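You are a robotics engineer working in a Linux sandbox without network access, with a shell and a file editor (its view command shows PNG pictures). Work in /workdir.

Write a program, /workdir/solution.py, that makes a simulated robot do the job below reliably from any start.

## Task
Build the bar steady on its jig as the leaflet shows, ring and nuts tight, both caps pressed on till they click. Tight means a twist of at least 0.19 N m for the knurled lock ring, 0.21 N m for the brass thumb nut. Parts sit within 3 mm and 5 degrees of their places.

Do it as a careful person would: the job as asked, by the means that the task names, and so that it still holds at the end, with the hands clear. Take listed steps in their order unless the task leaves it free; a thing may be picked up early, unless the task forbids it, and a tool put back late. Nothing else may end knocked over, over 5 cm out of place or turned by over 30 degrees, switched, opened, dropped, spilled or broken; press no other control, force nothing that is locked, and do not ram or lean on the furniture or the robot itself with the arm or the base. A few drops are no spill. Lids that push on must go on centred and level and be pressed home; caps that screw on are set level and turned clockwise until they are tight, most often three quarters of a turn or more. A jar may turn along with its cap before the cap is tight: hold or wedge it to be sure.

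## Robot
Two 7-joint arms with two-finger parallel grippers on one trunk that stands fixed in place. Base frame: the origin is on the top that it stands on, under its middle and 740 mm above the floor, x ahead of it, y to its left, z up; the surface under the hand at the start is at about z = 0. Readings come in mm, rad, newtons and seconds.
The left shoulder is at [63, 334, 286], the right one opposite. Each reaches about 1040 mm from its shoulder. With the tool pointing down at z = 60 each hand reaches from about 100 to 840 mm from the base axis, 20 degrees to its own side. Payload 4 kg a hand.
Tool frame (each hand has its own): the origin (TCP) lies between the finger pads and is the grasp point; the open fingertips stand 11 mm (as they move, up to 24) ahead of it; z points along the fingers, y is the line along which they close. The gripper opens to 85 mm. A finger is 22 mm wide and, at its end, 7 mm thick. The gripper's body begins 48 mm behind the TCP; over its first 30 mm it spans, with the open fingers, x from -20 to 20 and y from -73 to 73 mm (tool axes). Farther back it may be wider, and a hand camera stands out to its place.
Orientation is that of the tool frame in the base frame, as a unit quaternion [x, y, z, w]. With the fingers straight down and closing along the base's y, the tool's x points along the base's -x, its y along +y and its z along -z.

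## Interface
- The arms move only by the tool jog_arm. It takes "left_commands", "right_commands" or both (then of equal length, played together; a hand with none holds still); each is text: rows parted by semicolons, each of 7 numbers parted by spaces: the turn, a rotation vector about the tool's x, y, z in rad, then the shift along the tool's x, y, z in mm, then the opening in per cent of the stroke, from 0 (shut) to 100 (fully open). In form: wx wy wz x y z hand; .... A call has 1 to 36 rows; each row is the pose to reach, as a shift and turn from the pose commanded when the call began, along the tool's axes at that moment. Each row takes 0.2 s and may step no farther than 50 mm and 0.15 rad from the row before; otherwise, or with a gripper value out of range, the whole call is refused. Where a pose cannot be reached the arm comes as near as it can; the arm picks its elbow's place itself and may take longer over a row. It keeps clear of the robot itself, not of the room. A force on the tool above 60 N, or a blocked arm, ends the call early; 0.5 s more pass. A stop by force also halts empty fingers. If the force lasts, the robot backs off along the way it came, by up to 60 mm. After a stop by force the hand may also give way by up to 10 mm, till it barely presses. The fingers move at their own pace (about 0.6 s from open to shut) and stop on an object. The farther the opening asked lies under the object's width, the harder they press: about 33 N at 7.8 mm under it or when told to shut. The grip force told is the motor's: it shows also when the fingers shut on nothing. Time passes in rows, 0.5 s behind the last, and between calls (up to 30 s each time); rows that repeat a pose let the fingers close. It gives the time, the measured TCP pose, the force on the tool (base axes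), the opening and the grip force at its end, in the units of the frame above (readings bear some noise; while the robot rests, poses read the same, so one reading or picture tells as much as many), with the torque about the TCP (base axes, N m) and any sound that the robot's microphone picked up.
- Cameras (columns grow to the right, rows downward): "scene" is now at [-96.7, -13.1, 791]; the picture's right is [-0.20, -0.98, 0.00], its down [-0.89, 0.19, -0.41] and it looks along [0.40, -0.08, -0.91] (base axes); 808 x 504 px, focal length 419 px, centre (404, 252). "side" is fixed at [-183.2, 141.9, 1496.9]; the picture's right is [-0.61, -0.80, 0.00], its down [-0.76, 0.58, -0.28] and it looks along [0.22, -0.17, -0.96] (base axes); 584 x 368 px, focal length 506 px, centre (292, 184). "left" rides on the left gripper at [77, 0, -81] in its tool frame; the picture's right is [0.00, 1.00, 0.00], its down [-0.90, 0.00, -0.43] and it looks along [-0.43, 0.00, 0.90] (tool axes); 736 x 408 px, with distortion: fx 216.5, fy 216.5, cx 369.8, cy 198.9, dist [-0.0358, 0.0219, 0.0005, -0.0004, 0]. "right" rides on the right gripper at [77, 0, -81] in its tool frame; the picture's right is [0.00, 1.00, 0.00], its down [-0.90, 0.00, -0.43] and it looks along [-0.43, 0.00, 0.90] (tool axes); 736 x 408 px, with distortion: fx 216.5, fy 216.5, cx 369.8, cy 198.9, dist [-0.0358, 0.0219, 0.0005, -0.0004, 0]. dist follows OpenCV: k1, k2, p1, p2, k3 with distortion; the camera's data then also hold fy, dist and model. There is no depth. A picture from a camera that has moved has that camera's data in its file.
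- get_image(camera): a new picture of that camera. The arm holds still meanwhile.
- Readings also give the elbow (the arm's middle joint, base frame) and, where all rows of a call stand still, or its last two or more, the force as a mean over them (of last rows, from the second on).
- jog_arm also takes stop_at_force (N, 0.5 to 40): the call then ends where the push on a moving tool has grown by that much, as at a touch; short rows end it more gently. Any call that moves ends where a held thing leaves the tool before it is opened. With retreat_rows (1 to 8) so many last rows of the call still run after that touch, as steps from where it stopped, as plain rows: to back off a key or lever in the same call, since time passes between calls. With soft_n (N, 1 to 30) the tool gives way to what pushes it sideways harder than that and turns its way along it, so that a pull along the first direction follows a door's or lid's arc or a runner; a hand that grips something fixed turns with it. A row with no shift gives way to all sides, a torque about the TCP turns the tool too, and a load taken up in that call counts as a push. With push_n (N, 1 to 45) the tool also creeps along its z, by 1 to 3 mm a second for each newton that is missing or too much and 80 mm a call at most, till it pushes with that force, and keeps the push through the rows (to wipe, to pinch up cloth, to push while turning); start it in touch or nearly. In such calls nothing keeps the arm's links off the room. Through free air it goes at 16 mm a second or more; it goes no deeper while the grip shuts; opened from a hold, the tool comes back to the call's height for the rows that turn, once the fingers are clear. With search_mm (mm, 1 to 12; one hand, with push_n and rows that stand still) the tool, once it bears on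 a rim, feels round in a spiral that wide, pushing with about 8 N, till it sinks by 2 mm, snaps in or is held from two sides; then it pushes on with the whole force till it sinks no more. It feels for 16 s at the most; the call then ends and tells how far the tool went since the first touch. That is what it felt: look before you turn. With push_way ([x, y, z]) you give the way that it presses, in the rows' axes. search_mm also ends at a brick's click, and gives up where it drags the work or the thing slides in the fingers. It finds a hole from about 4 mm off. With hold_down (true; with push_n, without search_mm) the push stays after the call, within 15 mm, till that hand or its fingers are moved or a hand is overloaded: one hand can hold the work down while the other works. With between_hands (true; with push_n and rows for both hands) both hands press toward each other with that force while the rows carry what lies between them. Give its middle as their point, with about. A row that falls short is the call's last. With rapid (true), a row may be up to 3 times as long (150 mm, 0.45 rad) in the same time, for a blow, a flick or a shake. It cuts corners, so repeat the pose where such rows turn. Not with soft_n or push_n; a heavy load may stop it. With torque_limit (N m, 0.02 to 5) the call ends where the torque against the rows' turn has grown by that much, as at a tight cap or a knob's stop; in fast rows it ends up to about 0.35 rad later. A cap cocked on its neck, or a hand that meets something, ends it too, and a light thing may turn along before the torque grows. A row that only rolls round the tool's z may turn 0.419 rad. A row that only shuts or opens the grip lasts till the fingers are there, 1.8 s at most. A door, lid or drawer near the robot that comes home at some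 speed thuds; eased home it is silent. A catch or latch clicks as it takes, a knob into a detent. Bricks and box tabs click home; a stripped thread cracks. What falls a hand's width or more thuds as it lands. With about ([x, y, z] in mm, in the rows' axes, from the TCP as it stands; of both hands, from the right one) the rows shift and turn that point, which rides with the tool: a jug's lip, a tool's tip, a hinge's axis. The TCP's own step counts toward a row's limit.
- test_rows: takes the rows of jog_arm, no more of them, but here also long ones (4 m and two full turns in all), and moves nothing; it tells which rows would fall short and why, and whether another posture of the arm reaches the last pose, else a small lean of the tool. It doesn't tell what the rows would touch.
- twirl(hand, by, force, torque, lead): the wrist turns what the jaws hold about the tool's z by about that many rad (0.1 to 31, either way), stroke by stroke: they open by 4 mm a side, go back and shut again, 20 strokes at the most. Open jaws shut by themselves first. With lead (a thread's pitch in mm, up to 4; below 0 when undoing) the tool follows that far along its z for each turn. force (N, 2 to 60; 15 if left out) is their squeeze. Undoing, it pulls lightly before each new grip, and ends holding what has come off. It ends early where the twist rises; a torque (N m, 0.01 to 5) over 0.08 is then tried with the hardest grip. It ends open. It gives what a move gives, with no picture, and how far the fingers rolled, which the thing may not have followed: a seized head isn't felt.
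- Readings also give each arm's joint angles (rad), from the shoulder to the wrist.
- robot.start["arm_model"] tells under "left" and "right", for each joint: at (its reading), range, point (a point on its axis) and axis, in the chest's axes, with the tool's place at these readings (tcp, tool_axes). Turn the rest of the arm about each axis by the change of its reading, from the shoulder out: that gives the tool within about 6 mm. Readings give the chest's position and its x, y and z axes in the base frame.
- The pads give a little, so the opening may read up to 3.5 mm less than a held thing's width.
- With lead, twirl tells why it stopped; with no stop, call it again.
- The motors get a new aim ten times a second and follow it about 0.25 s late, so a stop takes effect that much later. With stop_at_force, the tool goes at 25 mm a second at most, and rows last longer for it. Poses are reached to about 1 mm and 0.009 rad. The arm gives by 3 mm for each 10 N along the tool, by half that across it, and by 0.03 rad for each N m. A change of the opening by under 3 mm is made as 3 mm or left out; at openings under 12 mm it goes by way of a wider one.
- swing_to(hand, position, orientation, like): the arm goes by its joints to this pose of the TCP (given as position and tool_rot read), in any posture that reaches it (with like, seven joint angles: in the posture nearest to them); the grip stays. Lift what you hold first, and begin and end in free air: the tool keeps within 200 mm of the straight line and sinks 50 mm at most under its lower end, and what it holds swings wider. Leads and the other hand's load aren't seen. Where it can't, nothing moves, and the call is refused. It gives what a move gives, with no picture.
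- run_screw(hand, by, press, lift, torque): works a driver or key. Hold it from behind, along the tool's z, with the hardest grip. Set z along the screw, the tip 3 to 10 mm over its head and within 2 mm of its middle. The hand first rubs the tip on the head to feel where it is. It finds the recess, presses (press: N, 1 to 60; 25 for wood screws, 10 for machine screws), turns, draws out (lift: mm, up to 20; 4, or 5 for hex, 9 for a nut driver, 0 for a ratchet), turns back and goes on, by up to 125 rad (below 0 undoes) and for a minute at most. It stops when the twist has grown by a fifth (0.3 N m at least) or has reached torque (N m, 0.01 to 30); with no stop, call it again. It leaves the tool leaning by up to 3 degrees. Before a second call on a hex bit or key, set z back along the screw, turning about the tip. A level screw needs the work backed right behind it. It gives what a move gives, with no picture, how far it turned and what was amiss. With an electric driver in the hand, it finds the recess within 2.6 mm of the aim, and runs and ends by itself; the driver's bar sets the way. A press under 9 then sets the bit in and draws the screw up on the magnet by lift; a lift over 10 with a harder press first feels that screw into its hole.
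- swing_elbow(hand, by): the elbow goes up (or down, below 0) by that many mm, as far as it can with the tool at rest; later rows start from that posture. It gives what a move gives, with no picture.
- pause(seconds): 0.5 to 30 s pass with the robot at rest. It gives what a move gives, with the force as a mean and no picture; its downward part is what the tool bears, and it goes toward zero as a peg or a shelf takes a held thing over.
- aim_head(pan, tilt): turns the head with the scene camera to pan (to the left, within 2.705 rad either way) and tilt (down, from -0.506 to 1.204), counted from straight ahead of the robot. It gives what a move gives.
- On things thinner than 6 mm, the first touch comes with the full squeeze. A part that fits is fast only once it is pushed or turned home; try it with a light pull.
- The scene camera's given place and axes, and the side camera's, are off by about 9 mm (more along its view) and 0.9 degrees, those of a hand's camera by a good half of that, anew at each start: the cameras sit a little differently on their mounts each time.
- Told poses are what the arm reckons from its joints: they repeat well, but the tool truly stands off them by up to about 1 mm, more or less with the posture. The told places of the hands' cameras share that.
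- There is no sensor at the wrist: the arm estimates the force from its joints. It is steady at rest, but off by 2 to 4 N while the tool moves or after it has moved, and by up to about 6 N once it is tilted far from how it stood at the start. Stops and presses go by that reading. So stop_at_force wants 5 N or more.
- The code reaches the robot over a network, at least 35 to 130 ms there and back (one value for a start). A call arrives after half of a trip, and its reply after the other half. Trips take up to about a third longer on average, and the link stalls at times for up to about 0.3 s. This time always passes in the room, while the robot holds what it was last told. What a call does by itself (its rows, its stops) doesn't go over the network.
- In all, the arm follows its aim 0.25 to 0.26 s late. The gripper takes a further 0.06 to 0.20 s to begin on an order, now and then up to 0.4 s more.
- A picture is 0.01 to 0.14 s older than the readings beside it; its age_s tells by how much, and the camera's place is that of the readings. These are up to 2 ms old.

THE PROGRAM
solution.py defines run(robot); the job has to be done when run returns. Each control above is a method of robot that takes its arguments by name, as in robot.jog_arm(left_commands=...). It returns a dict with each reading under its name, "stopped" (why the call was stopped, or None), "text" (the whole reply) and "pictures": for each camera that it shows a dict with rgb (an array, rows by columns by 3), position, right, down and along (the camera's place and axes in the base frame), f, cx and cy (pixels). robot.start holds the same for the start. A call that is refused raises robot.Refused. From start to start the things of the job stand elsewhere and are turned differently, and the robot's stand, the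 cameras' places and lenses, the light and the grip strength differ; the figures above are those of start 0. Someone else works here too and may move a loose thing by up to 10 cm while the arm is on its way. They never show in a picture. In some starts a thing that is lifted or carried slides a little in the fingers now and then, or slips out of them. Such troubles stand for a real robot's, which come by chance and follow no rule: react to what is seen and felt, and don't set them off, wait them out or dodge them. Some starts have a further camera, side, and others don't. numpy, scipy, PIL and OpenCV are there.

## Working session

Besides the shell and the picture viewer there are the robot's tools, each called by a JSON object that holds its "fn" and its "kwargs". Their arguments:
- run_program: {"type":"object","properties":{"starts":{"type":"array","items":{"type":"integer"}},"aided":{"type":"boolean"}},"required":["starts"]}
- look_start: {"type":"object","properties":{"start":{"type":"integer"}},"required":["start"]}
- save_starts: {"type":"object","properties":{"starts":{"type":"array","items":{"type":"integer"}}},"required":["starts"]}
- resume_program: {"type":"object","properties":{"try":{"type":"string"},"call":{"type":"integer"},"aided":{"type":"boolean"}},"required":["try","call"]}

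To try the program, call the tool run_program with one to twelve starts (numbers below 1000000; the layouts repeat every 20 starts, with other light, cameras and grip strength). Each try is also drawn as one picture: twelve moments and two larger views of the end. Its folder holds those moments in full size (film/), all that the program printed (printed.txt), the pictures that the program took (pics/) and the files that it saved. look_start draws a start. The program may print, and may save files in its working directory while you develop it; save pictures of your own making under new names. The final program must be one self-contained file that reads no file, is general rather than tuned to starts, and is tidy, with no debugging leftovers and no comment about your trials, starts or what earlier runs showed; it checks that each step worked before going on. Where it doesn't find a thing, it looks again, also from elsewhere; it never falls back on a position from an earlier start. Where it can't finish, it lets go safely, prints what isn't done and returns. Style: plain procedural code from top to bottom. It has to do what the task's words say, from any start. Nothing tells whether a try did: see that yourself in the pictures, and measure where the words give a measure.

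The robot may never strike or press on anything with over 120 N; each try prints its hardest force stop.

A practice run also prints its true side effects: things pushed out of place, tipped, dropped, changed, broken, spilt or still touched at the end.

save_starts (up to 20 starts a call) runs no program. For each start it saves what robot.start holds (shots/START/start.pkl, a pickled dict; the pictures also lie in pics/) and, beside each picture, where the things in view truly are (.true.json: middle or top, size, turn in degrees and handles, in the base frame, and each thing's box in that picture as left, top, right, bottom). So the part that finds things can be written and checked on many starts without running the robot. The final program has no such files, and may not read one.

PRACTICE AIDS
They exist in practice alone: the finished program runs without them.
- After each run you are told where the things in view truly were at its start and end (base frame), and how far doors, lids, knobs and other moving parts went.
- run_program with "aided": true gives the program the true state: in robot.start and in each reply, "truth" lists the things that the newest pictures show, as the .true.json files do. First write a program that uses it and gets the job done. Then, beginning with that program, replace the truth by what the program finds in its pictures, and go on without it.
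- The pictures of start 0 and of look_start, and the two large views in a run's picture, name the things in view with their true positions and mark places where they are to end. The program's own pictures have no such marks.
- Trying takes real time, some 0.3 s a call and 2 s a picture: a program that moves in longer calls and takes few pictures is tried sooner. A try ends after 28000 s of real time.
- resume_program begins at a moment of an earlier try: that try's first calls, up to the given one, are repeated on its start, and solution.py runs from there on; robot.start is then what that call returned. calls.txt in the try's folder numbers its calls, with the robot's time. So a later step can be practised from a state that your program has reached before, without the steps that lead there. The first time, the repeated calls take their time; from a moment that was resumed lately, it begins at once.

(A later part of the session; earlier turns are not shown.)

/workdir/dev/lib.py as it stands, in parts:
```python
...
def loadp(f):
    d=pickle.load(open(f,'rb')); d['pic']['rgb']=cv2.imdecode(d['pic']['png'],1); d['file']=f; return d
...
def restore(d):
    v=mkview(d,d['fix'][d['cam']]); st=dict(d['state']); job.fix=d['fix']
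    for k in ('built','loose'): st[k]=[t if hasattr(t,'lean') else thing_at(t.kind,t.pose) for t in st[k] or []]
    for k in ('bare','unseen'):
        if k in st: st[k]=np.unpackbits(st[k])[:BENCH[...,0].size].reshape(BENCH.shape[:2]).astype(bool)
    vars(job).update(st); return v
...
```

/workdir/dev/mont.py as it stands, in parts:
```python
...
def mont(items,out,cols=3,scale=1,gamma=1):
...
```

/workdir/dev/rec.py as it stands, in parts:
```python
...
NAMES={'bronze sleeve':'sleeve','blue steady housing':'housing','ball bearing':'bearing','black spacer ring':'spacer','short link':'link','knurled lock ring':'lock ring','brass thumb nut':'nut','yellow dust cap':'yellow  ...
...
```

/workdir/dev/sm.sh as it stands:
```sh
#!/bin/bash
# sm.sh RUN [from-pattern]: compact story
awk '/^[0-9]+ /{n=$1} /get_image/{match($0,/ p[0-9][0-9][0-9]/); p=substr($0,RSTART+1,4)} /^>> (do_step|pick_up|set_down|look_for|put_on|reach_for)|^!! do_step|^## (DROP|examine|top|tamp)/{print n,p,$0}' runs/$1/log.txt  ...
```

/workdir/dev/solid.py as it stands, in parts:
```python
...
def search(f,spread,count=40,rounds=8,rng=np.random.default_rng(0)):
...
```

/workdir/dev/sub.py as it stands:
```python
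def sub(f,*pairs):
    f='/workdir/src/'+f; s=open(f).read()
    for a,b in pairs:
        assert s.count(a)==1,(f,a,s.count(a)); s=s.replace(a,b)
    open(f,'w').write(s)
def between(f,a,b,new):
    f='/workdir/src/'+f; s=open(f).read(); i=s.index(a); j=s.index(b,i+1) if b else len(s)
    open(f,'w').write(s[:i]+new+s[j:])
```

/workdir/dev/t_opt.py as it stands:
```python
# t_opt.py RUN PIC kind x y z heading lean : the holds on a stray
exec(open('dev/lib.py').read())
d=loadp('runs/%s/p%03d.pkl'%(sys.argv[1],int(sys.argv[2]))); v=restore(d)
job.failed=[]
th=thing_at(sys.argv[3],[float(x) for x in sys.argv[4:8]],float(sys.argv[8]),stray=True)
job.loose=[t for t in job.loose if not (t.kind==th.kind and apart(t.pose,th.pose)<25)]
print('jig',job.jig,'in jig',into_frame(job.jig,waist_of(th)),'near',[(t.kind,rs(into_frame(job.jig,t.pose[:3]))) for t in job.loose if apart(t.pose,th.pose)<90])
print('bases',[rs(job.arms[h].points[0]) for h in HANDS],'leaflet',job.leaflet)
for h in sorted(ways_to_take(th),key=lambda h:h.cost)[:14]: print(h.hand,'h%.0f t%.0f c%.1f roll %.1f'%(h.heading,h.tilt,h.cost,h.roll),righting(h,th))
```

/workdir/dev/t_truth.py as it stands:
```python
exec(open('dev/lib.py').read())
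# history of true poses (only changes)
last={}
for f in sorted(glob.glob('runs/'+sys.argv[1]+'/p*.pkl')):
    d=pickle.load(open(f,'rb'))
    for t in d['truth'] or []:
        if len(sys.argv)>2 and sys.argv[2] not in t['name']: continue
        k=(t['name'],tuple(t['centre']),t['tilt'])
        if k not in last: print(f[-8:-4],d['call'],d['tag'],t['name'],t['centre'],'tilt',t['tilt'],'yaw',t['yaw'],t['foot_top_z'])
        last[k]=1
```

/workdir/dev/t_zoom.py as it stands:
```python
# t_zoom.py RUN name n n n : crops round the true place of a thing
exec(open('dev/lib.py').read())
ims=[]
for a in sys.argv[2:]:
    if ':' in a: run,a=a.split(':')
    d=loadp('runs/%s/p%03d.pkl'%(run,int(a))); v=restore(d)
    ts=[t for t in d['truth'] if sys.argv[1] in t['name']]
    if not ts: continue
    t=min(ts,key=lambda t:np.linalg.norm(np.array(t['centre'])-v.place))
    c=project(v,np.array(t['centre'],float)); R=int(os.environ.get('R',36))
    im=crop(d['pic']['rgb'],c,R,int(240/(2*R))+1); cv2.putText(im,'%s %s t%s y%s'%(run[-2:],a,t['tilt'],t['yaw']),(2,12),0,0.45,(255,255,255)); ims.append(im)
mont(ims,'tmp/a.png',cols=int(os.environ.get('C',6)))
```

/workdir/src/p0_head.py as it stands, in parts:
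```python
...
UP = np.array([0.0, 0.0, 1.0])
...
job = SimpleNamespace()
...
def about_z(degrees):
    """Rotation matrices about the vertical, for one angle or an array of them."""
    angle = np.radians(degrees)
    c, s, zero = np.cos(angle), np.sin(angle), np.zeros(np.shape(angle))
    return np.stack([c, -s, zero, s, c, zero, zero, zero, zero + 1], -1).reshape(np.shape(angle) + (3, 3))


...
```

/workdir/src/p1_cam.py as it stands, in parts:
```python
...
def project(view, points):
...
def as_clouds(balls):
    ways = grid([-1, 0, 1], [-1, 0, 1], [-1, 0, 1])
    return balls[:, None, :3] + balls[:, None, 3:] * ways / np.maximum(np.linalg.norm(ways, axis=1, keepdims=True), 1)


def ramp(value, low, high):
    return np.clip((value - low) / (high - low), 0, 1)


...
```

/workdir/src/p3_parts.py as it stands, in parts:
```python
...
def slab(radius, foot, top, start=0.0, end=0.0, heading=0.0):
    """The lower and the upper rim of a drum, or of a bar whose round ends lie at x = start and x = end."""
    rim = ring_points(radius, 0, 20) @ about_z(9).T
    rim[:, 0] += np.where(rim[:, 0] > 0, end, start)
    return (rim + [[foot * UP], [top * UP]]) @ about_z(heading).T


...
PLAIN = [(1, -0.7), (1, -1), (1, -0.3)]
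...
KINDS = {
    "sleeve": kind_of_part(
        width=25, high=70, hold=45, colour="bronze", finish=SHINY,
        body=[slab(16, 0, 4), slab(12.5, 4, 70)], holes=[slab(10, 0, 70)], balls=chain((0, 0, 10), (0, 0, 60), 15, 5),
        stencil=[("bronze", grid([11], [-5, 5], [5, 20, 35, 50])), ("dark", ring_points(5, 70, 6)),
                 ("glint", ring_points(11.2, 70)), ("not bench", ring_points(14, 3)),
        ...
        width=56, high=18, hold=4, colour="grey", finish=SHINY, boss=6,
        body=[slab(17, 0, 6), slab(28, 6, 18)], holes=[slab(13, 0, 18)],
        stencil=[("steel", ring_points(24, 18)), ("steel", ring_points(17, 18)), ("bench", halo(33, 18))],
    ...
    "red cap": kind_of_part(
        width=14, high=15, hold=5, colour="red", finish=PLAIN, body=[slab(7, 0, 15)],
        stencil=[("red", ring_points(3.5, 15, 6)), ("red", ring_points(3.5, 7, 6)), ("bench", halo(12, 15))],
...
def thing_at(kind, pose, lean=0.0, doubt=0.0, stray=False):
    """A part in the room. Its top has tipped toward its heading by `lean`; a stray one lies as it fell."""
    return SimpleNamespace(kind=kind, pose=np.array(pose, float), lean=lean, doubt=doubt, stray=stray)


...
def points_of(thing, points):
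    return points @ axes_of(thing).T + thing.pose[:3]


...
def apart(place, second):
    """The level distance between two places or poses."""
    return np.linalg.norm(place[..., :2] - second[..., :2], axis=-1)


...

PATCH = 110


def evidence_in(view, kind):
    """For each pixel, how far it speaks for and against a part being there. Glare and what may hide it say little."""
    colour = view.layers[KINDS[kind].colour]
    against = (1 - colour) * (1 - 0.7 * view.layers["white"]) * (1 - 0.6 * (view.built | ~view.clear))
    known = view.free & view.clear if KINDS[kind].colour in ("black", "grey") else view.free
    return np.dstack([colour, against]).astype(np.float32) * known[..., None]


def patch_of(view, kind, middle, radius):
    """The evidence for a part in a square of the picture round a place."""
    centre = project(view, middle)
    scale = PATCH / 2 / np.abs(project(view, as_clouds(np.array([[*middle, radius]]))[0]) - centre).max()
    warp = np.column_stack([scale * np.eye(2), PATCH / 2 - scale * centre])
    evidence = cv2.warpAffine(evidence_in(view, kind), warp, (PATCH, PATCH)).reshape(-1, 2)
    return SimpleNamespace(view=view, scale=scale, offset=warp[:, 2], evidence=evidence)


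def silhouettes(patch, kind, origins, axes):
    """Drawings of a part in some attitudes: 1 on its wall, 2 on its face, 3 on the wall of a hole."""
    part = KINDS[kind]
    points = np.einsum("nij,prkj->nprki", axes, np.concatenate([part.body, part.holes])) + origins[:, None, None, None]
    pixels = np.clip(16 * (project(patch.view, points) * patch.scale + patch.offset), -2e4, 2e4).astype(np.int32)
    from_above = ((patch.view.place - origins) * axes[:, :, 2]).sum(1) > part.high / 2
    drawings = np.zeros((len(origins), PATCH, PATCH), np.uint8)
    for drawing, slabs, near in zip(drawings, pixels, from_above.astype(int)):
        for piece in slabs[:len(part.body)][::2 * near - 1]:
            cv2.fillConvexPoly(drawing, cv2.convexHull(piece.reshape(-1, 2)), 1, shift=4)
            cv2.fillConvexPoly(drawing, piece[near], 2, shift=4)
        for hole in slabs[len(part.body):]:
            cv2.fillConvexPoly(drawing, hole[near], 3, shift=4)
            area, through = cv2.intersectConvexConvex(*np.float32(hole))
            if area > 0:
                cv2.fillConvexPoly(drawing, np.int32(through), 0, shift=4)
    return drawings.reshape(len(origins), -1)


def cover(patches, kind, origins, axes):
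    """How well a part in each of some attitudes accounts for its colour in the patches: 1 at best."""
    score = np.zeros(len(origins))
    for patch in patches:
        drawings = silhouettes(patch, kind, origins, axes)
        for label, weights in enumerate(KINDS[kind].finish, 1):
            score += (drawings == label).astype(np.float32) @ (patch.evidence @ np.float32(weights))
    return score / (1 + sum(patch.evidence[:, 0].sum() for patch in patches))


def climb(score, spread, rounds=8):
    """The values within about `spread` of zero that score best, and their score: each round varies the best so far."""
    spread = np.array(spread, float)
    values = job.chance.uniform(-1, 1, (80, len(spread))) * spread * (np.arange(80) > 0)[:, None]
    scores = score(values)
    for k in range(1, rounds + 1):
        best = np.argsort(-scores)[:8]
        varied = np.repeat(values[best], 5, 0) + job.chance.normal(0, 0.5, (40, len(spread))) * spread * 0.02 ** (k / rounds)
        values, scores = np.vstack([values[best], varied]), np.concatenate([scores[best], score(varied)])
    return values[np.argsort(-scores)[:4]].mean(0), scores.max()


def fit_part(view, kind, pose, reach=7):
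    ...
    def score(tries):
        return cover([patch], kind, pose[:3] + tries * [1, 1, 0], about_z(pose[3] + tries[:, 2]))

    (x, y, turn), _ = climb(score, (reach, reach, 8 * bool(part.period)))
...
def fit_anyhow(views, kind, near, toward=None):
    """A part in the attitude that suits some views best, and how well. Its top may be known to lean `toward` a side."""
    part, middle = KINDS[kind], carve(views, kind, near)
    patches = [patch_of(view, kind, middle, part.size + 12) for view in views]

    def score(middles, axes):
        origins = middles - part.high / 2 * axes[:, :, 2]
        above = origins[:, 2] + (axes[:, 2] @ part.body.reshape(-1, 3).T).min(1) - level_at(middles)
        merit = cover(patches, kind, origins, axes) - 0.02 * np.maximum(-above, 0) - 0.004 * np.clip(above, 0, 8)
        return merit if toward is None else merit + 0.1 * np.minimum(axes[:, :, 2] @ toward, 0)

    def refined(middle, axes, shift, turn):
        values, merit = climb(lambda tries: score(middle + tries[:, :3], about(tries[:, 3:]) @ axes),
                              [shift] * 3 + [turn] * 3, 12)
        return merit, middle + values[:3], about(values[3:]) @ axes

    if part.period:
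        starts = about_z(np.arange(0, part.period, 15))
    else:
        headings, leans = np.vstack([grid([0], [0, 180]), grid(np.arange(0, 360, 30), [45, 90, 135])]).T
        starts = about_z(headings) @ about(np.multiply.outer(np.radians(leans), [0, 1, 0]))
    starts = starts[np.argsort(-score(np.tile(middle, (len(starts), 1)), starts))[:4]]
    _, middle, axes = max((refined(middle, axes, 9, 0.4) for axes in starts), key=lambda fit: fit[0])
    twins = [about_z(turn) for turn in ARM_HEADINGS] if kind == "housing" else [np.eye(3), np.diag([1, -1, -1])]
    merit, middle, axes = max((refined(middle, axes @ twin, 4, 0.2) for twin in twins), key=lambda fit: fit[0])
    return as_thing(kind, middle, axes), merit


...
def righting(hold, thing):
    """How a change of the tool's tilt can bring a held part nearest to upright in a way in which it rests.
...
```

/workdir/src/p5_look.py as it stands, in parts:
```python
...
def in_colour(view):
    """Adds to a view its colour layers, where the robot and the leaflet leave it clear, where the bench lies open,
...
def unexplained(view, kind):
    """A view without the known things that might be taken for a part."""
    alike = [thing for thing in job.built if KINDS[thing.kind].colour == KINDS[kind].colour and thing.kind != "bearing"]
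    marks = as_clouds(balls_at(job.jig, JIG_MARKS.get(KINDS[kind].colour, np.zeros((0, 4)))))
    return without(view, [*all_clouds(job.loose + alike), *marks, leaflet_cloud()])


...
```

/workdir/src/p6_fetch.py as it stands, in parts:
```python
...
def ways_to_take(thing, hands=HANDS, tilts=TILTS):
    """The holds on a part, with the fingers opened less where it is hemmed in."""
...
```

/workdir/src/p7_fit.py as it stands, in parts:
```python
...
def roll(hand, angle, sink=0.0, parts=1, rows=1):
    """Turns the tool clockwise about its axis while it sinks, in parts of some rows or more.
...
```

```bash
cd /workdir; python3 dev/t_opt.py 024_start29 102 "yellow cap" 369.56 96.72 14.02 90.55 92.28 >/dev/null; cat > /tmp/q.py <<'E'
exec(open('dev/lib.py').read())
for run,n,kind,pose,lean in (('024_start29',102,'yellow cap',[369.56,96.72,14.02,90.55],92.28),('024_start28',28,'sleeve',[356.13,160.73,15.96,0.06],92.48)):
    d=loadp('runs/%s/p%03d.pkl'%(run,n)); v=restore(d); print(len(job.failed)); 
    th=thing_at(kind,pose,lean,stray=True)
    for h in ways_to_take(th):
        r=righting(h,th)
        if r[1]!=90: print(h.hand,'h%.0f t%.0f c%.1f roll %.1f'%(h.heading,h.tilt,h.cost,h.roll),r)
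E
python3 /tmp/q.py; python3 dev/t_truth.py 024_start29 "red grease"; python3 dev/t_truth.py 024_start27 "yellow"; python3 dev/t_truth.py 024_start21 "red grease" | tail -2; R=90 C=5 python3 dev/t_zoom.py "red grease" 024_start21:83 84 85 024_start29:87 89; cp tmp/a.png tmp/b1.png;  R=120 C=5 python3 dev/t_zoom.py "yellow" 024_start27:83 84 85 86 87; cp tmp/a.png tmp/b2.png; python3 - <<'E'
import cv2,numpy as np,pickle,sys
sys.path.insert(0,'/workdir/dev')
exec(open('/workdir/dev/lib.py').read())
ims=[]
for run,n in (('024_start23',37),('024_start23',38),('024_start25',30),('024_start25',31),('024_start27',45),('024_start27',46)):
    d=loadp('/workdir/runs/%s/p%03d.pkl'%(run,n)); ims.append(d['pic']['rgb'][:, 120:620])
mont(ims,'/workdir/tmp/b3.png',cols=3)
a=[cv2.imread('/workdir/tmp/b%d.png'%k) for k in (1,2,3)]
W=1500; a=[cv2.resize(x,(W,int(x.shape[0]*W/x.shape[1]))) for x in a]
cv2.imwrite('/workdir/tmp/a.png',np.vstack(a))
E
```

```text
3
0
p000 0 start red grease cap [436.0, -254.0, 8.0] tilt 0 yaw 179.0 [0.0, 15.0]
p065 325 look_round nut  red grease cap [477.0, -228.0, 8.0] tilt 0 yaw 140.0 [0.0, 15.0]
p000 0 start yellow dust cap [354.0, -499.0, 10.0] tilt 0 yaw -48.0 [0.0, 20.0]
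p083 471 look_round yellow cap  yellow dust cap [208.0, -356.0, 13.0] tilt 60 yaw -23.0 [-5.0, 31.0]
p000 0 start red grease cap [135.0, 77.0, 8.0] tilt 0 yaw -97.0 [0.0, 15.0]
p066 371 look_round red cap  red grease cap [194.0, -93.0, 20.0] tilt 180 yaw -117.0 [12.0, 27.0]
```

View /workdir/tmp/a.png

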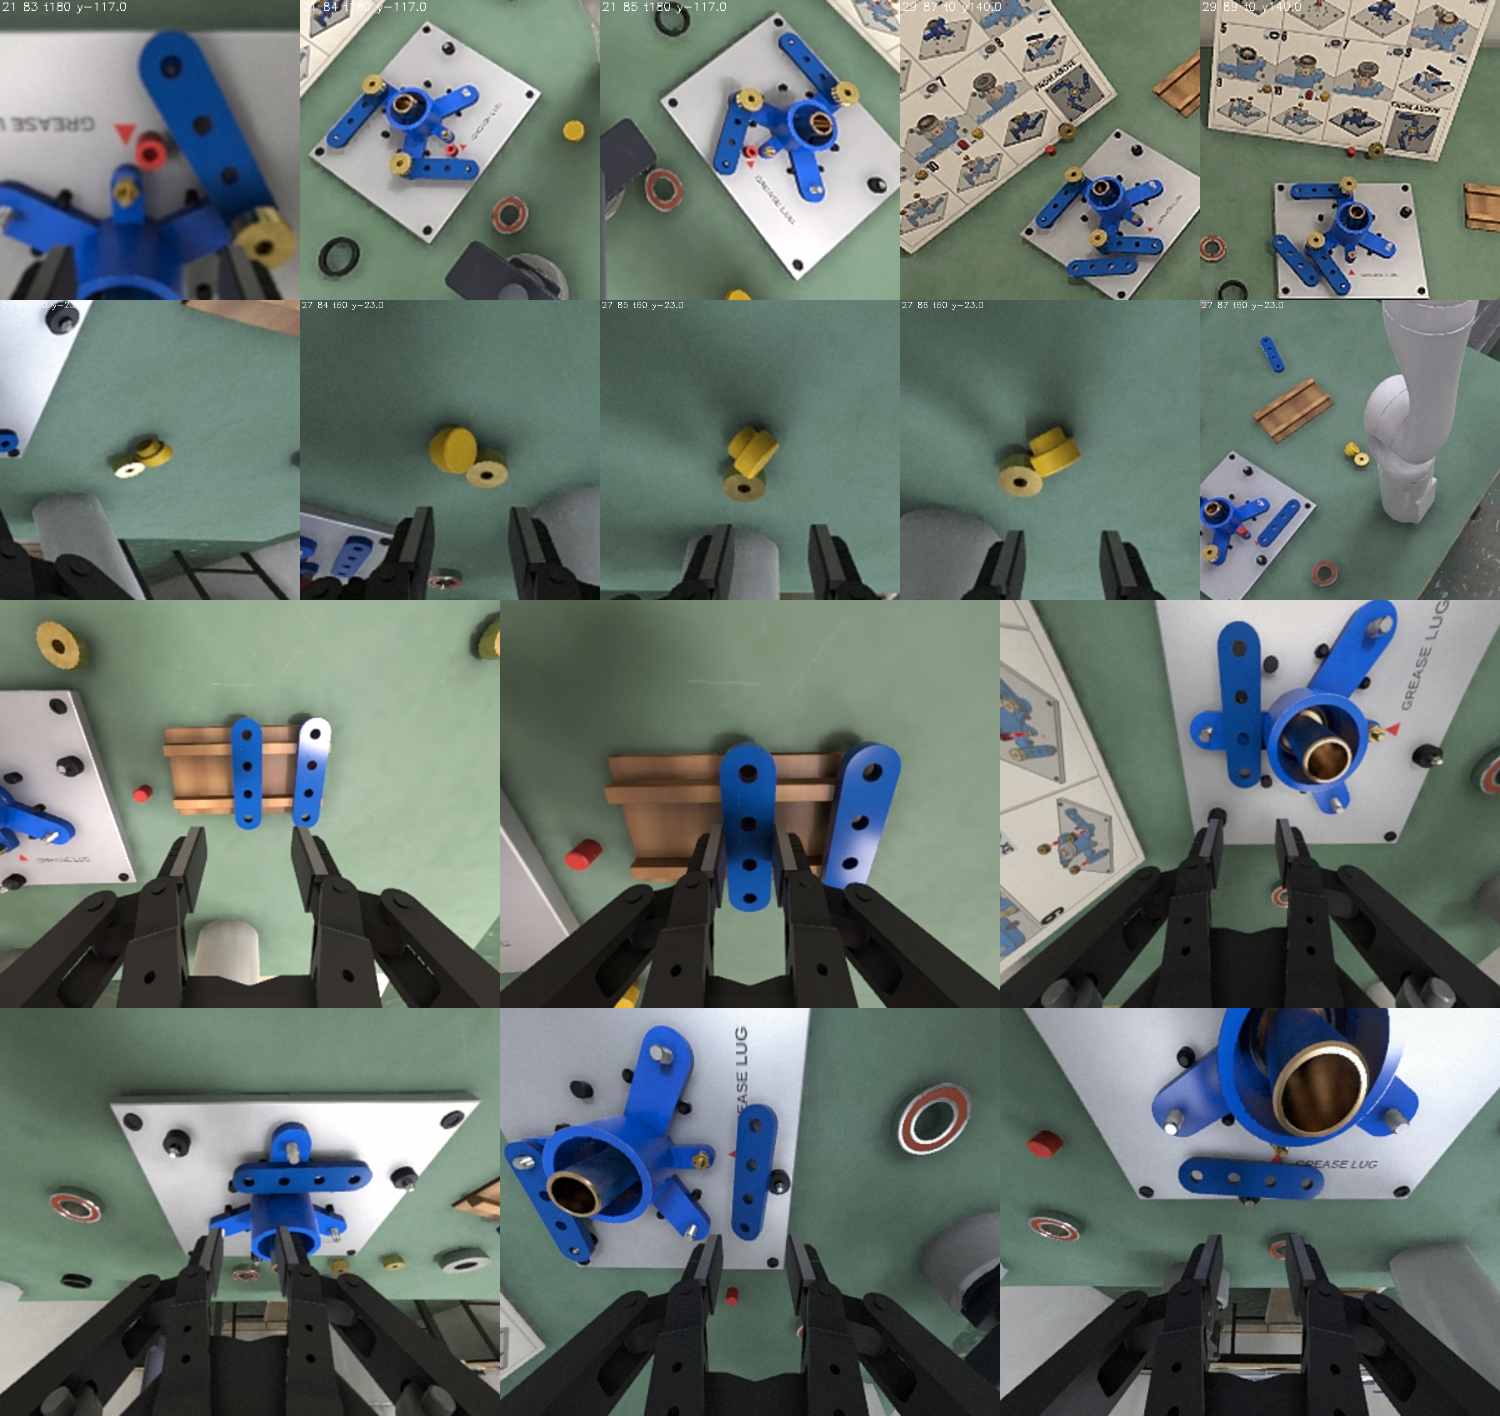

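```bash
cd /workdir
cat > dev/t_exam.py <<'E'
# t_exam.py PART NPARTS [kind] : refits all examine calls of some runs
exec(open('dev/lib.py').read())
import re
part,nparts=int(sys.argv[1]),int(sys.argv[2]); only=sys.argv[3] if len(sys.argv)>3 else ''
cases=[]
for log in sorted(sum((glob.glob('runs/%s_start*/log.txt'%r) for r in os.environ.get('RUNS','022 024').split()),[])):
    pics=[]
    for line in open(log):
        if line.startswith('>> examine'): pics=[]
        m=re.search(r'get_image .* p(\d+) examine',line)
        if m: pics.append(int(m.group(1)))
        m=re.match(r'## examine (.*) near=\[([^\]]*)\]',line)
        if m and pics and only in m.group(1): cases.append((os.path.dirname(log),pics,m.group(1),np.array(m.group(2).split(),float)))
seen=set()
for run,pics,kind,near in cases[part::nparts]:
    D=[loadp('%s/p%03d.pkl'%(run,n)) for n in pics]
    T=[t for d in D for t in d['truth'] or [] if NAMES.get(t['name'])==kind]
    views=[]
    for d in D:
        if hasattr(job,'arms'): del job.arms
        v=restore(d); views.append(unexplained(in_colour(v),kind))
    T=[t for t in T if not any(b.kind==kind and apart(b.pose,np.array(t['centre']))<8 for b in job.built+job.loose)]
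    t=min(T,key=lambda t:apart(np.array(t['centre']),near)) if T else None
    if t and apart(np.array(t['centre']),near)>70: t=None
    key=(run,kind,tuple(np.round(near/6)),t['tilt'] if t else 0)
    if key in seen: continue
    seen.add(key)
    t0=time.time(); th,merit=fit_anyhow(views,kind,near); dt=time.time()-t0
    mid=points_of(th,KINDS[kind].high/2*UP)
    if t:
        tilt=t['tilt']; lean=abs(th.lean)
        if KINDS[kind].either_way: tilt=min(tilt,180-tilt); lean=min(lean,180-lean)
        err=np.linalg.norm(mid-t['centre']); bad=(abs(lean-tilt)>20 and not kind=='housing') or err>(15 if kind=='housing' else 6)
        print('%-10s %s %3d merit %.2f err %4.1f lean %3.0f true %3.0f z%3.0f %s %.0fs'%(kind,run[5:8]+run[-2:],pics[0],merit,err,lean,tilt,t['centre'][2],'BAD' if bad else 'ok',dt),flush=True)
    else: print('%-10s %s %3d merit %.2f NONE'%(kind,run[5:8]+run[-2:],pics[0],merit),flush=True)
E
cat > dev/exam.sh <<'E'
#!/bin/bash
export OMP_NUM_THREADS=1 OPENBLAS_NUM_THREADS=1
python3 dev/t_exam.py 0 2 "$1" > tmp/e0.txt & python3 dev/t_exam.py 1 2 "$1" > tmp/e1.txt; wait
sort tmp/e0.txt tmp/e1.txt > tmp/exam.txt
grep BAD tmp/exam.txt
awk '{k=substr($0,1,10); match($0,/merit -?[0-9.]+/); m=substr($0,RSTART+6,RLENGTH-6)+0; if($0~/NONE/){n[k]++; if(!(k in mx)||m>mx[k])mx[k]=m} else if($0~/ ok /){o[k]++; if(!(k in mn)||m<mn[k])mn[k]=m} else b[k]++; a[k]=1} END{for(k in a) print k,"ok",o[k]+0,"min",mn[k],"bad",b[k]+0,"none",n[k]+0,"max",mx[k]}' tmp/exam.txt | sort
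E
chmod +x dev/exam.sh; time dev/exam.sh
```

```text
link       02425  30 merit 0.72 err  8.1 lean   5 true   0 z 26 BAD 1s
link       02427  45 merit 0.87 err  0.4 lean   0 true  25 z 21 BAD 1s
link       02431  31 merit 0.92 err  0.2 lean   0 true  30 z 10 BAD 1s
lock ring  02420  75 merit 0.15 err 40.5 lean 180 true 180 z 21 BAD 1s
lock ring  02422  81 merit 0.35 err  6.2 lean 180 true   5 z 23 BAD 1s
lock ring  02430  90 merit 0.17 err 20.4 lean 116 true   0 z 21 BAD 1s
lock ring  02430 128 merit 0.05 err 20.4 lean 150 true   0 z 21 BAD 1s
nut        02421  55 merit 0.64 err  4.6 lean  43 true  90 z 14 BAD 0s
nut        02427  65 merit 0.67 err  5.3 lean  46 true  90 z 14 BAD 0s
nut        02429  78 merit 0.65 err  6.1 lean  50 true  90 z 14 BAD 0s
nut        02431  61 merit 0.59 err  2.6 lean  40 true  90 z 14 BAD 0s
nut        02431  67 merit 0.74 err  4.7 lean  31 true  90 z 14 BAD 0s
red cap    02421  67 merit 0.65 err  1.7 lean  98 true 180 z 20 BAD 0s
red cap    02421  74 merit 0.76 err  1.4 lean 105 true 180 z 20 BAD 0s
red cap    02431  76 merit 0.66 err  1.5 lean  89 true  61 z 68 BAD 0s
sleeve     02420  22 merit -0.05 err 97.8 lean 145 true   0 z 47 BAD 0s
spacer     02212  57 merit 0.32 err 10.8 lean  78 true  13 z 61 BAD 0s
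spacer     02424  71 merit 0.05 err 10.7 lean  85 true   0 z 38 BAD 0s
spacer     02424 117 merit -0.08 err  5.3 lean  62 true   0 z 38 BAD 0s
spacer     02424 121 merit -0.21 err 11.5 lean  83 true   0 z 38 BAD 0s
yellow cap 02218 100 merit 0.67 err  2.4 lean 116 true  90 z 14 BAD 0s
yellow cap 02421  90 merit 0.74 err  3.5 lean 101 true  62 z 25 BAD 0s
yellow cap 02421  94 merit 0.70 err  4.8 lean 129 true  90 z 25 BAD 0s
yellow cap 02423  85 merit 0.83 err  2.7 lean 152 true  90 z 13 BAD 0s
yellow cap 02423 101 merit 0.81 err  2.4 lean  14 true  90 z 13 BAD 0s
yellow cap 02425  82 merit 0.80 err  2.8 lean  41 true  90 z 14 BAD 0s
yellow cap 02425  86 merit 0.78 err  2.5 lean  45 true  90 z 14 BAD 0s
bearing    ok 10 min 0.77 bad 0 none 0 max 
housing    ok 6 min 0.71 bad 0 none 0 max 
link       ok 9 min 0.86 bad 3 none 0 max 
lock ring  ok 13 min 0.28 bad 4 none 18 max 0.4
nut        ok 13 min 0.66 bad 5 none 1 max 0.2
red cap    ok 5 min 0.83 bad 3 none 2 max 0.02
sleeve     ok 13 min 0.42 bad 1 none 2 max 0.16
spacer     ok 14 min 0.5 bad 4 none 20 max 0.51
yellow cap ok 10 min 0.7 bad 7 none 0 max 
real	0m49.867s
user	1m36.339s
sys	0m1.075s
```

```bash
cd /workdir; cat dev/sub.py; cp -r src src_old24; python3 - <<'E'
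exec(open('dev/sub.py').read())
sub('p3_parts',
('body=[slab(17, 0, 6), slab(28, 6, 18)]','body=[slab(23, 0, 6), slab(28, 6, 18)]'),
('''    starts = starts[np.argsort(-score(np.tile(middle, (len(starts), 1)), starts))[:4]]
    _, middle, axes = max((refined(middle, axes, 9, 0.4) for axes in starts), key=lambda fit: fit[0])
''','''    rough = sorted((refined(middle, axes, 7, 0.25, 4) for axes in starts), key=lambda fit: -fit[0])
    _, middle, axes = max((refined(middle, axes, 4, 0.3) for _, middle, axes in rough[:6]), key=lambda fit: fit[0])
'''),
('def refined(middle, axes, shift, turn):','def refined(middle, axes, shift, turn, rounds=12):'),
('[turn] * 3, 12)','[turn] * 3, rounds)'))
E
time dev/exam.sh
```

```text
def sub(f,*pairs):
    f='/workdir/src/'+f; s=open(f).read()
    for a,b in pairs:
        assert s.count(a)==1,(f,a,s.count(a)); s=s.replace(a,b)
    open(f,'w').write(s)
def between(f,a,b,new):
    f='/workdir/src/'+f; s=open(f).read(); i=s.index(a); j=s.index(b,i+1) if b else len(s)
    open(f,'w').write(s[:i]+new+s[j:])
link       02425  30 merit 0.72 err  8.1 lean   5 true   0 z 26 BAD 1s
link       02427  45 merit 0.87 err  0.4 lean   0 true  25 z 21 BAD 1s
link       02431  31 merit 0.92 err  0.2 lean   0 true  30 z 10 BAD 1s
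lock ring  02420  75 merit 0.15 err 40.5 lean 180 true 180 z 21 BAD 1s
lock ring  02422  81 merit 0.35 err  6.2 lean 180 true   5 z 23 BAD 1s
lock ring  02430  90 merit 0.17 err 20.4 lean 116 true   0 z 21 BAD 0s
lock ring  02430 128 merit 0.05 err 20.4 lean 150 true   0 z 21 BAD 0s
nut        02421  55 merit 0.64 err  4.6 lean  43 true  90 z 14 BAD 0s
nut        02427  65 merit 0.67 err  5.3 lean  46 true  90 z 14 BAD 0s
nut        02429  78 merit 0.65 err  6.1 lean  50 true  90 z 14 BAD 0s
nut        02431  61 merit 0.59 err  2.6 lean  40 true  90 z 14 BAD 0s
nut        02431  67 merit 0.74 err  4.7 lean  31 true  90 z 14 BAD 0s
red cap    02421  67 merit 0.65 err  1.7 lean  98 true 180 z 20 BAD 0s
red cap    02421  74 merit 0.76 err  1.4 lean 105 true 180 z 20 BAD 0s
red cap    02431  76 merit 0.66 err  1.5 lean  89 true  61 z 68 BAD 0s
sleeve     02420  22 merit -0.05 err 97.8 lean 145 true   0 z 47 BAD 0s
spacer     02212  57 merit 0.32 err 10.8 lean  78 true  13 z 61 BAD 0s
spacer     02424  71 merit 0.05 err 10.7 lean  85 true   0 z 38 BAD 0s
spacer     02424 117 merit -0.08 err  5.3 lean  62 true   0 z 38 BAD 0s
spacer     02424 121 merit -0.21 err 11.5 lean  83 true   0 z 38 BAD 0s
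yellow cap 02218 100 merit 0.67 err  2.4 lean 116 true  90 z 14 BAD 0s
yellow cap 02421  90 merit 0.74 err  3.5 lean 101 true  62 z 25 BAD 0s
yellow cap 02421  94 merit 0.70 err  4.8 lean 129 true  90 z 25 BAD 0s
yellow cap 02423  85 merit 0.83 err  2.7 lean 152 true  90 z 13 BAD 0s
yellow cap 02423 101 merit 0.81 err  2.4 lean  14 true  90 z 13 BAD 0s
yellow cap 02425  82 merit 0.80 err  2.8 lean  41 true  90 z 14 BAD 0s
yellow cap 02425  86 merit 0.78 err  2.5 lean  45 true  90 z 14 BAD 0s
bearing    ok 10 min 0.77 bad 0 none 0 max 
housing    ok 6 min 0.71 bad 0 none 0 max 
link       ok 9 min 0.86 bad 3 none 0 max 
lock ring  ok 13 min 0.28 bad 4 none 18 max 0.4
nut        ok 13 min 0.66 bad 5 none 1 max 0.2
red cap    ok 5 min 0.83 bad 3 none 2 max 0.02
sleeve     ok 13 min 0.42 bad 1 none 2 max 0.16
spacer     ok 14 min 0.5 bad 4 none 20 max 0.51
yellow cap ok 10 min 0.7 bad 7 none 0 max Traceback (most recent call last):
  File "<stdin>", line 2, in <module>
  File "<string>", line 2, in sub
FileNotFoundError: [Errno 2] No such file or directory: '/workdir/src/p3_parts'

real	0m49.950s
user	1m36.650s
sys	0m0.895s
```

```bash
cd /workdir; sed -i "s#f='/workdir/src/'+f;#f='/workdir/src/'+f.replace('.py','')+'.py';#" dev/sub.py; python3 - <<'E'
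exec(open('dev/sub.py').read())
sub('p3_parts',
('body=[slab(17, 0, 6), slab(28, 6, 18)]','body=[slab(23, 0, 6), slab(28, 6, 18)]'),
('''    starts = starts[np.argsort(-score(np.tile(middle, (len(starts), 1)), starts))[:4]]
    _, middle, axes = max((refined(middle, axes, 9, 0.4) for axes in starts), key=lambda fit: fit[0])
''','''    rough = sorted((refined(middle, axes, 7, 0.25, 4) for axes in starts), key=lambda fit: -fit[0])
    _, middle, axes = max((refined(middle, axes, 4, 0.3) for _, middle, axes in rough[:6]), key=lambda fit: fit[0])
'''),
('def refined(middle, axes, shift, turn):','def refined(middle, axes, shift, turn, rounds=12):'),
('[turn] * 3, 12)','[turn] * 3, rounds)'))
E
time dev/exam.sh
```

```text
link       02427  45 merit 0.87 err  0.4 lean   0 true  25 z 21 BAD 2s
link       02431  31 merit 0.92 err  0.4 lean   0 true  30 z 10 BAD 2s
lock ring  02420  75 merit 0.17 err 43.4 lean  49 true 180 z 21 BAD 2s
lock ring  02422  78 merit 0.28 err  7.2 lean  21 true   5 z 23 BAD 2s
lock ring  02430  90 merit 0.07 err 31.6 lean  59 true   0 z 21 BAD 2s
lock ring  02430 128 merit 0.08 err 18.0 lean  62 true   0 z 21 BAD 2s
nut        02421  55 merit 0.65 err  4.5 lean  42 true  90 z 14 BAD 2s
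nut        02427  65 merit 0.67 err  5.3 lean  44 true  90 z 14 BAD 2s
nut        02429  78 merit 0.65 err  5.7 lean  51 true  90 z 14 BAD 2s
nut        02431  61 merit 0.59 err  2.8 lean  33 true  90 z 14 BAD 2s
nut        02431  67 merit 0.74 err  4.9 lean  32 true  90 z 14 BAD 2s
red cap    02421  67 merit 0.65 err  1.9 lean  98 true 180 z 20 BAD 1s
red cap    02421  74 merit 0.80 err  1.1 lean   0 true 180 z 20 BAD 1s
red cap    02423  69 merit 0.87 err  0.6 lean   0 true 180 z  8 BAD 1s
red cap    02431  76 merit 0.67 err  0.7 lean 117 true  61 z 68 BAD 1s
sleeve     02420  22 merit -0.03 err 94.7 lean  30 true   0 z 47 BAD 2s
spacer     02424  71 merit 0.06 err 12.2 lean  86 true   0 z 38 BAD 2s
spacer     02424 117 merit -0.08 err  5.4 lean  61 true   0 z 38 BAD 2s
spacer     02424 121 merit -0.21 err 11.4 lean  83 true   0 z 38 BAD 1s
bearing    ok 10 min 0.77 bad 0 none 0 max 
housing    ok 6 min 0.73 bad 0 none 0 max 
link       ok 10 min 0.8 bad 2 none 0 max 
lock ring  ok 13 min 0.33 bad 4 none 18 max 0.39
nut        ok 13 min 0.67 bad 5 none 1 max 0.19
red cap    ok 4 min 0.83 bad 4 none 2 max 0.16
sleeve     ok 13 min 0.42 bad 1 none 2 max 0.19
spacer     ok 15 min 0.49 bad 3 none 20 max 0.51
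yellow cap ok 17 min 0.71 bad 0 none 0 max 
real	2m25.765s
user	4m45.753s
sys	0m0.973s
```

```bash
cd /workdir; R=36 python3 dev/t_zoom.py "thumb" 024_start21:55 56 57 024_start27:65 66 67 024_start29:78 79 80 024_start31:61 62 63; cp tmp/a.png tmp/b1.png; R=24 python3 dev/t_zoom.py "red grease" 024_start21:67 68 69 024_start23:69 70 71 72 73 74 024_start31:76 77 78; python3 -c "
import cv2,numpy as np
a=[cv2.imread('/workdir/tmp/%s.png'%k) for k in ('b1','a')]
cv2.imwrite('/workdir/tmp/a.png',np.vstack([cv2.resize(x,(1500,500)) for x in a]))"
```

```text
(no output)
```

View /workdir/tmp/a.png

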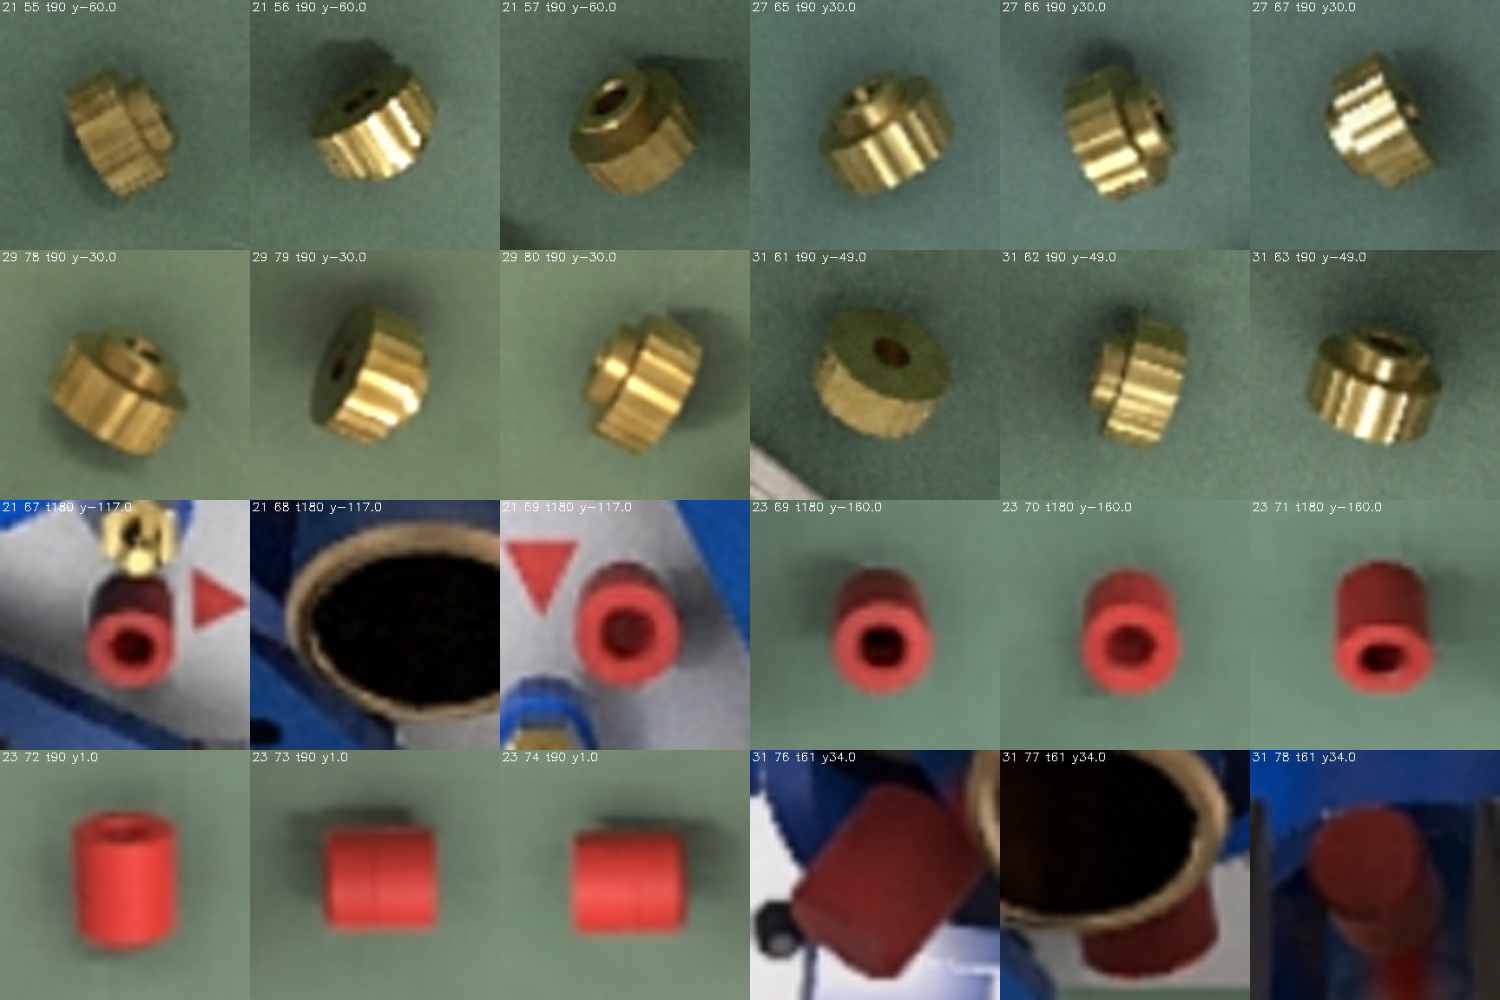

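```bash
cd /workdir; python3 - <<'E'
exec(open('dev/sub.py').read())
between('p3_parts','def patch_of(','def climb(','''def patch_of(view, kind, middle, radius):
    """The evidence for a part in a square of the picture round a place, and the edges between its rows and columns."""
    centre = project(view, middle)
    scale = PATCH / 2 / np.abs(project(view, as_clouds(np.array([[*middle, radius]]))[0]) - centre).max()
    warp = np.column_stack([scale * np.eye(2), PATCH / 2 - scale * centre])
    evidence, shades, free = (cv2.warpAffine(np.float32(layer), warp, (PATCH, PATCH))
                              for layer in (evidence_in(view, kind), np.log(view.rgb + 15), view.free))
    shades = cv2.GaussianBlur(shades, (0, 0), 1.0)
    slopes = [np.abs(np.diff(shades, axis=axis, append=0)).max(2) * max(scale, 1) for axis in (0, 1)]
    edges = np.ravel([np.where(free > 0.9, ramp(slope, E0, E1), 0.3) for slope in slopes]).astype(np.float32)
    return SimpleNamespace(view=view, scale=scale, offset=warp[:, 2], evidence=evidence.reshape(-1, 2), edges=edges)


def silhouettes(patch, kind, origins, axes):
    """Drawings of a part in some attitudes: 1 on its wall, 2 on its face, 3 on the wall of a hole."""
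    part = KINDS[kind]
    points = np.einsum("nij,prkj->nprki", axes, np.concatenate([part.body, part.holes])) + origins[:, None, None, None]
    pixels = np.clip(16 * (project(patch.view, points) * patch.scale + patch.offset), -2e4, 2e4).astype(np.int32)
    from_above = ((patch.view.place - origins) * axes[:, :, 2]).sum(1) > part.high / 2
    blind = part.holes[:, 1, 0, 2] < part.high
    drawings = np.zeros((len(origins), PATCH, PATCH), np.uint8)
    for drawing, slabs, near in zip(drawings, pixels, from_above.astype(int)):
        for piece in slabs[:len(part.body)][::2 * near - 1]:
            cv2.fillConvexPoly(drawing, cv2.convexHull(piece.reshape(-1, 2)), 1, shift=4)
            cv2.fillConvexPoly(drawing, piece[near], 2, shift=4)
        for hole, is_blind in zip(slabs[len(part.body):], blind):
            if not (is_blind and near):
                cv2.fillConvexPoly(drawing, hole[near], 3, shift=4)
            area, through = cv2.intersectConvexConvex(*np.float32(hole))
            if area > 0 and not is_blind:
                cv2.fillConvexPoly(drawing, np.int32(through), 0, shift=4)
    return drawings


def cover(patches, drawings, finish):
    """How well each of some drawings, made for every patch, accounts for the part's colour there: 1 at best."""
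    score = sum((drawn == label).reshape(len(drawn), -1).astype(np.float32) @ (patch.evidence @ np.float32(weights))
                for patch, drawn in zip(patches, drawings) for label, weights in enumerate(finish, 1))
    return score / (1 + sum(patch.evidence[:, 0].sum() for patch in patches))


def on_edges(patches, drawings):
    """How far the lines of each of some drawings, made for every patch, lie on edges: 1 at best."""
    lines = [np.stack([drawn != np.roll(drawn, -1, axis) for axis in (1, 2)], 1).reshape(len(drawn), -1).astype(np.float32)
             for drawn in drawings]
    return sum(line @ patch.edges for patch, line in zip(patches, lines)) / (1 + sum(line.sum(1) for line in lines))


''')
sub('p3_parts',
('PATCH = 110\n','PATCH = 110\nE0,E1,EW,CW,FIN=eval(__import__("os").environ.get("PAR","0.03,0.14,1.0,1.0,0.5"))\n'),
('''        return cover([patch], kind, pose[:3] + tries * [1, 1, 0], about_z(pose[3] + tries[:, 2]))
''','''        drawings = silhouettes(patch, kind, pose[:3] + tries * [1, 1, 0], about_z(pose[3] + tries[:, 2]))
        return cover([patch], [drawings], part.finish)
'''),
('''        merit = cover(patches, kind, origins, axes) - 0.02 * np.maximum(-above, 0) - 0.004 * np.clip(above, 0, 8)
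''','''        drawings = [silhouettes(patch, kind, origins, axes) for patch in patches]
        merit = (CW*cover(patches, drawings, finish) + EW*on_edges(patches, drawings)) / (CW+EW)
        merit -= 0.01 * np.maximum(-above, 0) + 0.002 * np.clip(above, 0, 8)
'''),
('''    patches = [patch_of(view, kind, middle, part.size + 12) for view in views]
''','''    patches = [patch_of(view, kind, middle, part.size + 12) for view in views]
    finish = [(1,-FIN),(1,-FIN),(0.3,0)] if part.finish[0,0]==0.6 else part.finish
'''),
('''finish=PLAIN, body=[slab(7, 0, 15)],''','''finish=PLAIN, body=[slab(7, 0, 15)], holes=[slab(3.7, 0, 10)],'''),
('merit + 0.1 * np','merit + 0.05 * np'))
E
time dev/exam.sh
```

```text
link       02425  30 merit 0.61 err  7.8 lean   6 true   0 z 26 BAD 2s
link       02427  45 merit 0.89 err  0.3 lean   0 true  25 z 21 BAD 2s
link       02431  31 merit 0.91 err  0.6 lean   0 true  30 z 10 BAD 2s
lock ring  02420  75 merit 0.27 err  9.8 lean 180 true 180 z 21 BAD 3s
lock ring  02430  90 merit 0.17 err 25.1 lean  70 true   0 z 21 BAD 3s
nut        02427  62 merit 0.79 err  4.0 lean   0 true 180 z 28 BAD 2s
sleeve     02420  22 merit 0.17 err 95.5 lean  29 true   0 z 47 BAD 3s
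spacer     02424  71 merit 0.19 err 27.4 lean  31 true   0 z 38 BAD 2s
spacer     02424 117 merit 0.17 err  4.9 lean  65 true   0 z 38 BAD 2s
spacer     02424 121 merit 0.10 err 11.4 lean  85 true   0 z 38 BAD 2s
bearing    ok 10 min 0.73 bad 0 none 0 max 
housing    ok 6 min 0.71 bad 0 none 0 max 
link       ok 9 min 0.79 bad 3 none 0 max 
lock ring  ok 15 min 0.27 bad 2 none 18 max 0.59
nut        ok 17 min 0.6 bad 1 none 1 max 0.25
red cap    ok 8 min 0.68 bad 0 none 2 max 0.25
sleeve     ok 13 min 0.62 bad 1 none 2 max 0.26
spacer     ok 15 min 0.54 bad 3 none 20 max 0.35
yellow cap ok 17 min 0.71 bad 0 none 0 max 
real	3m27.680s
user	6m31.970s
sys	0m14.044s
```

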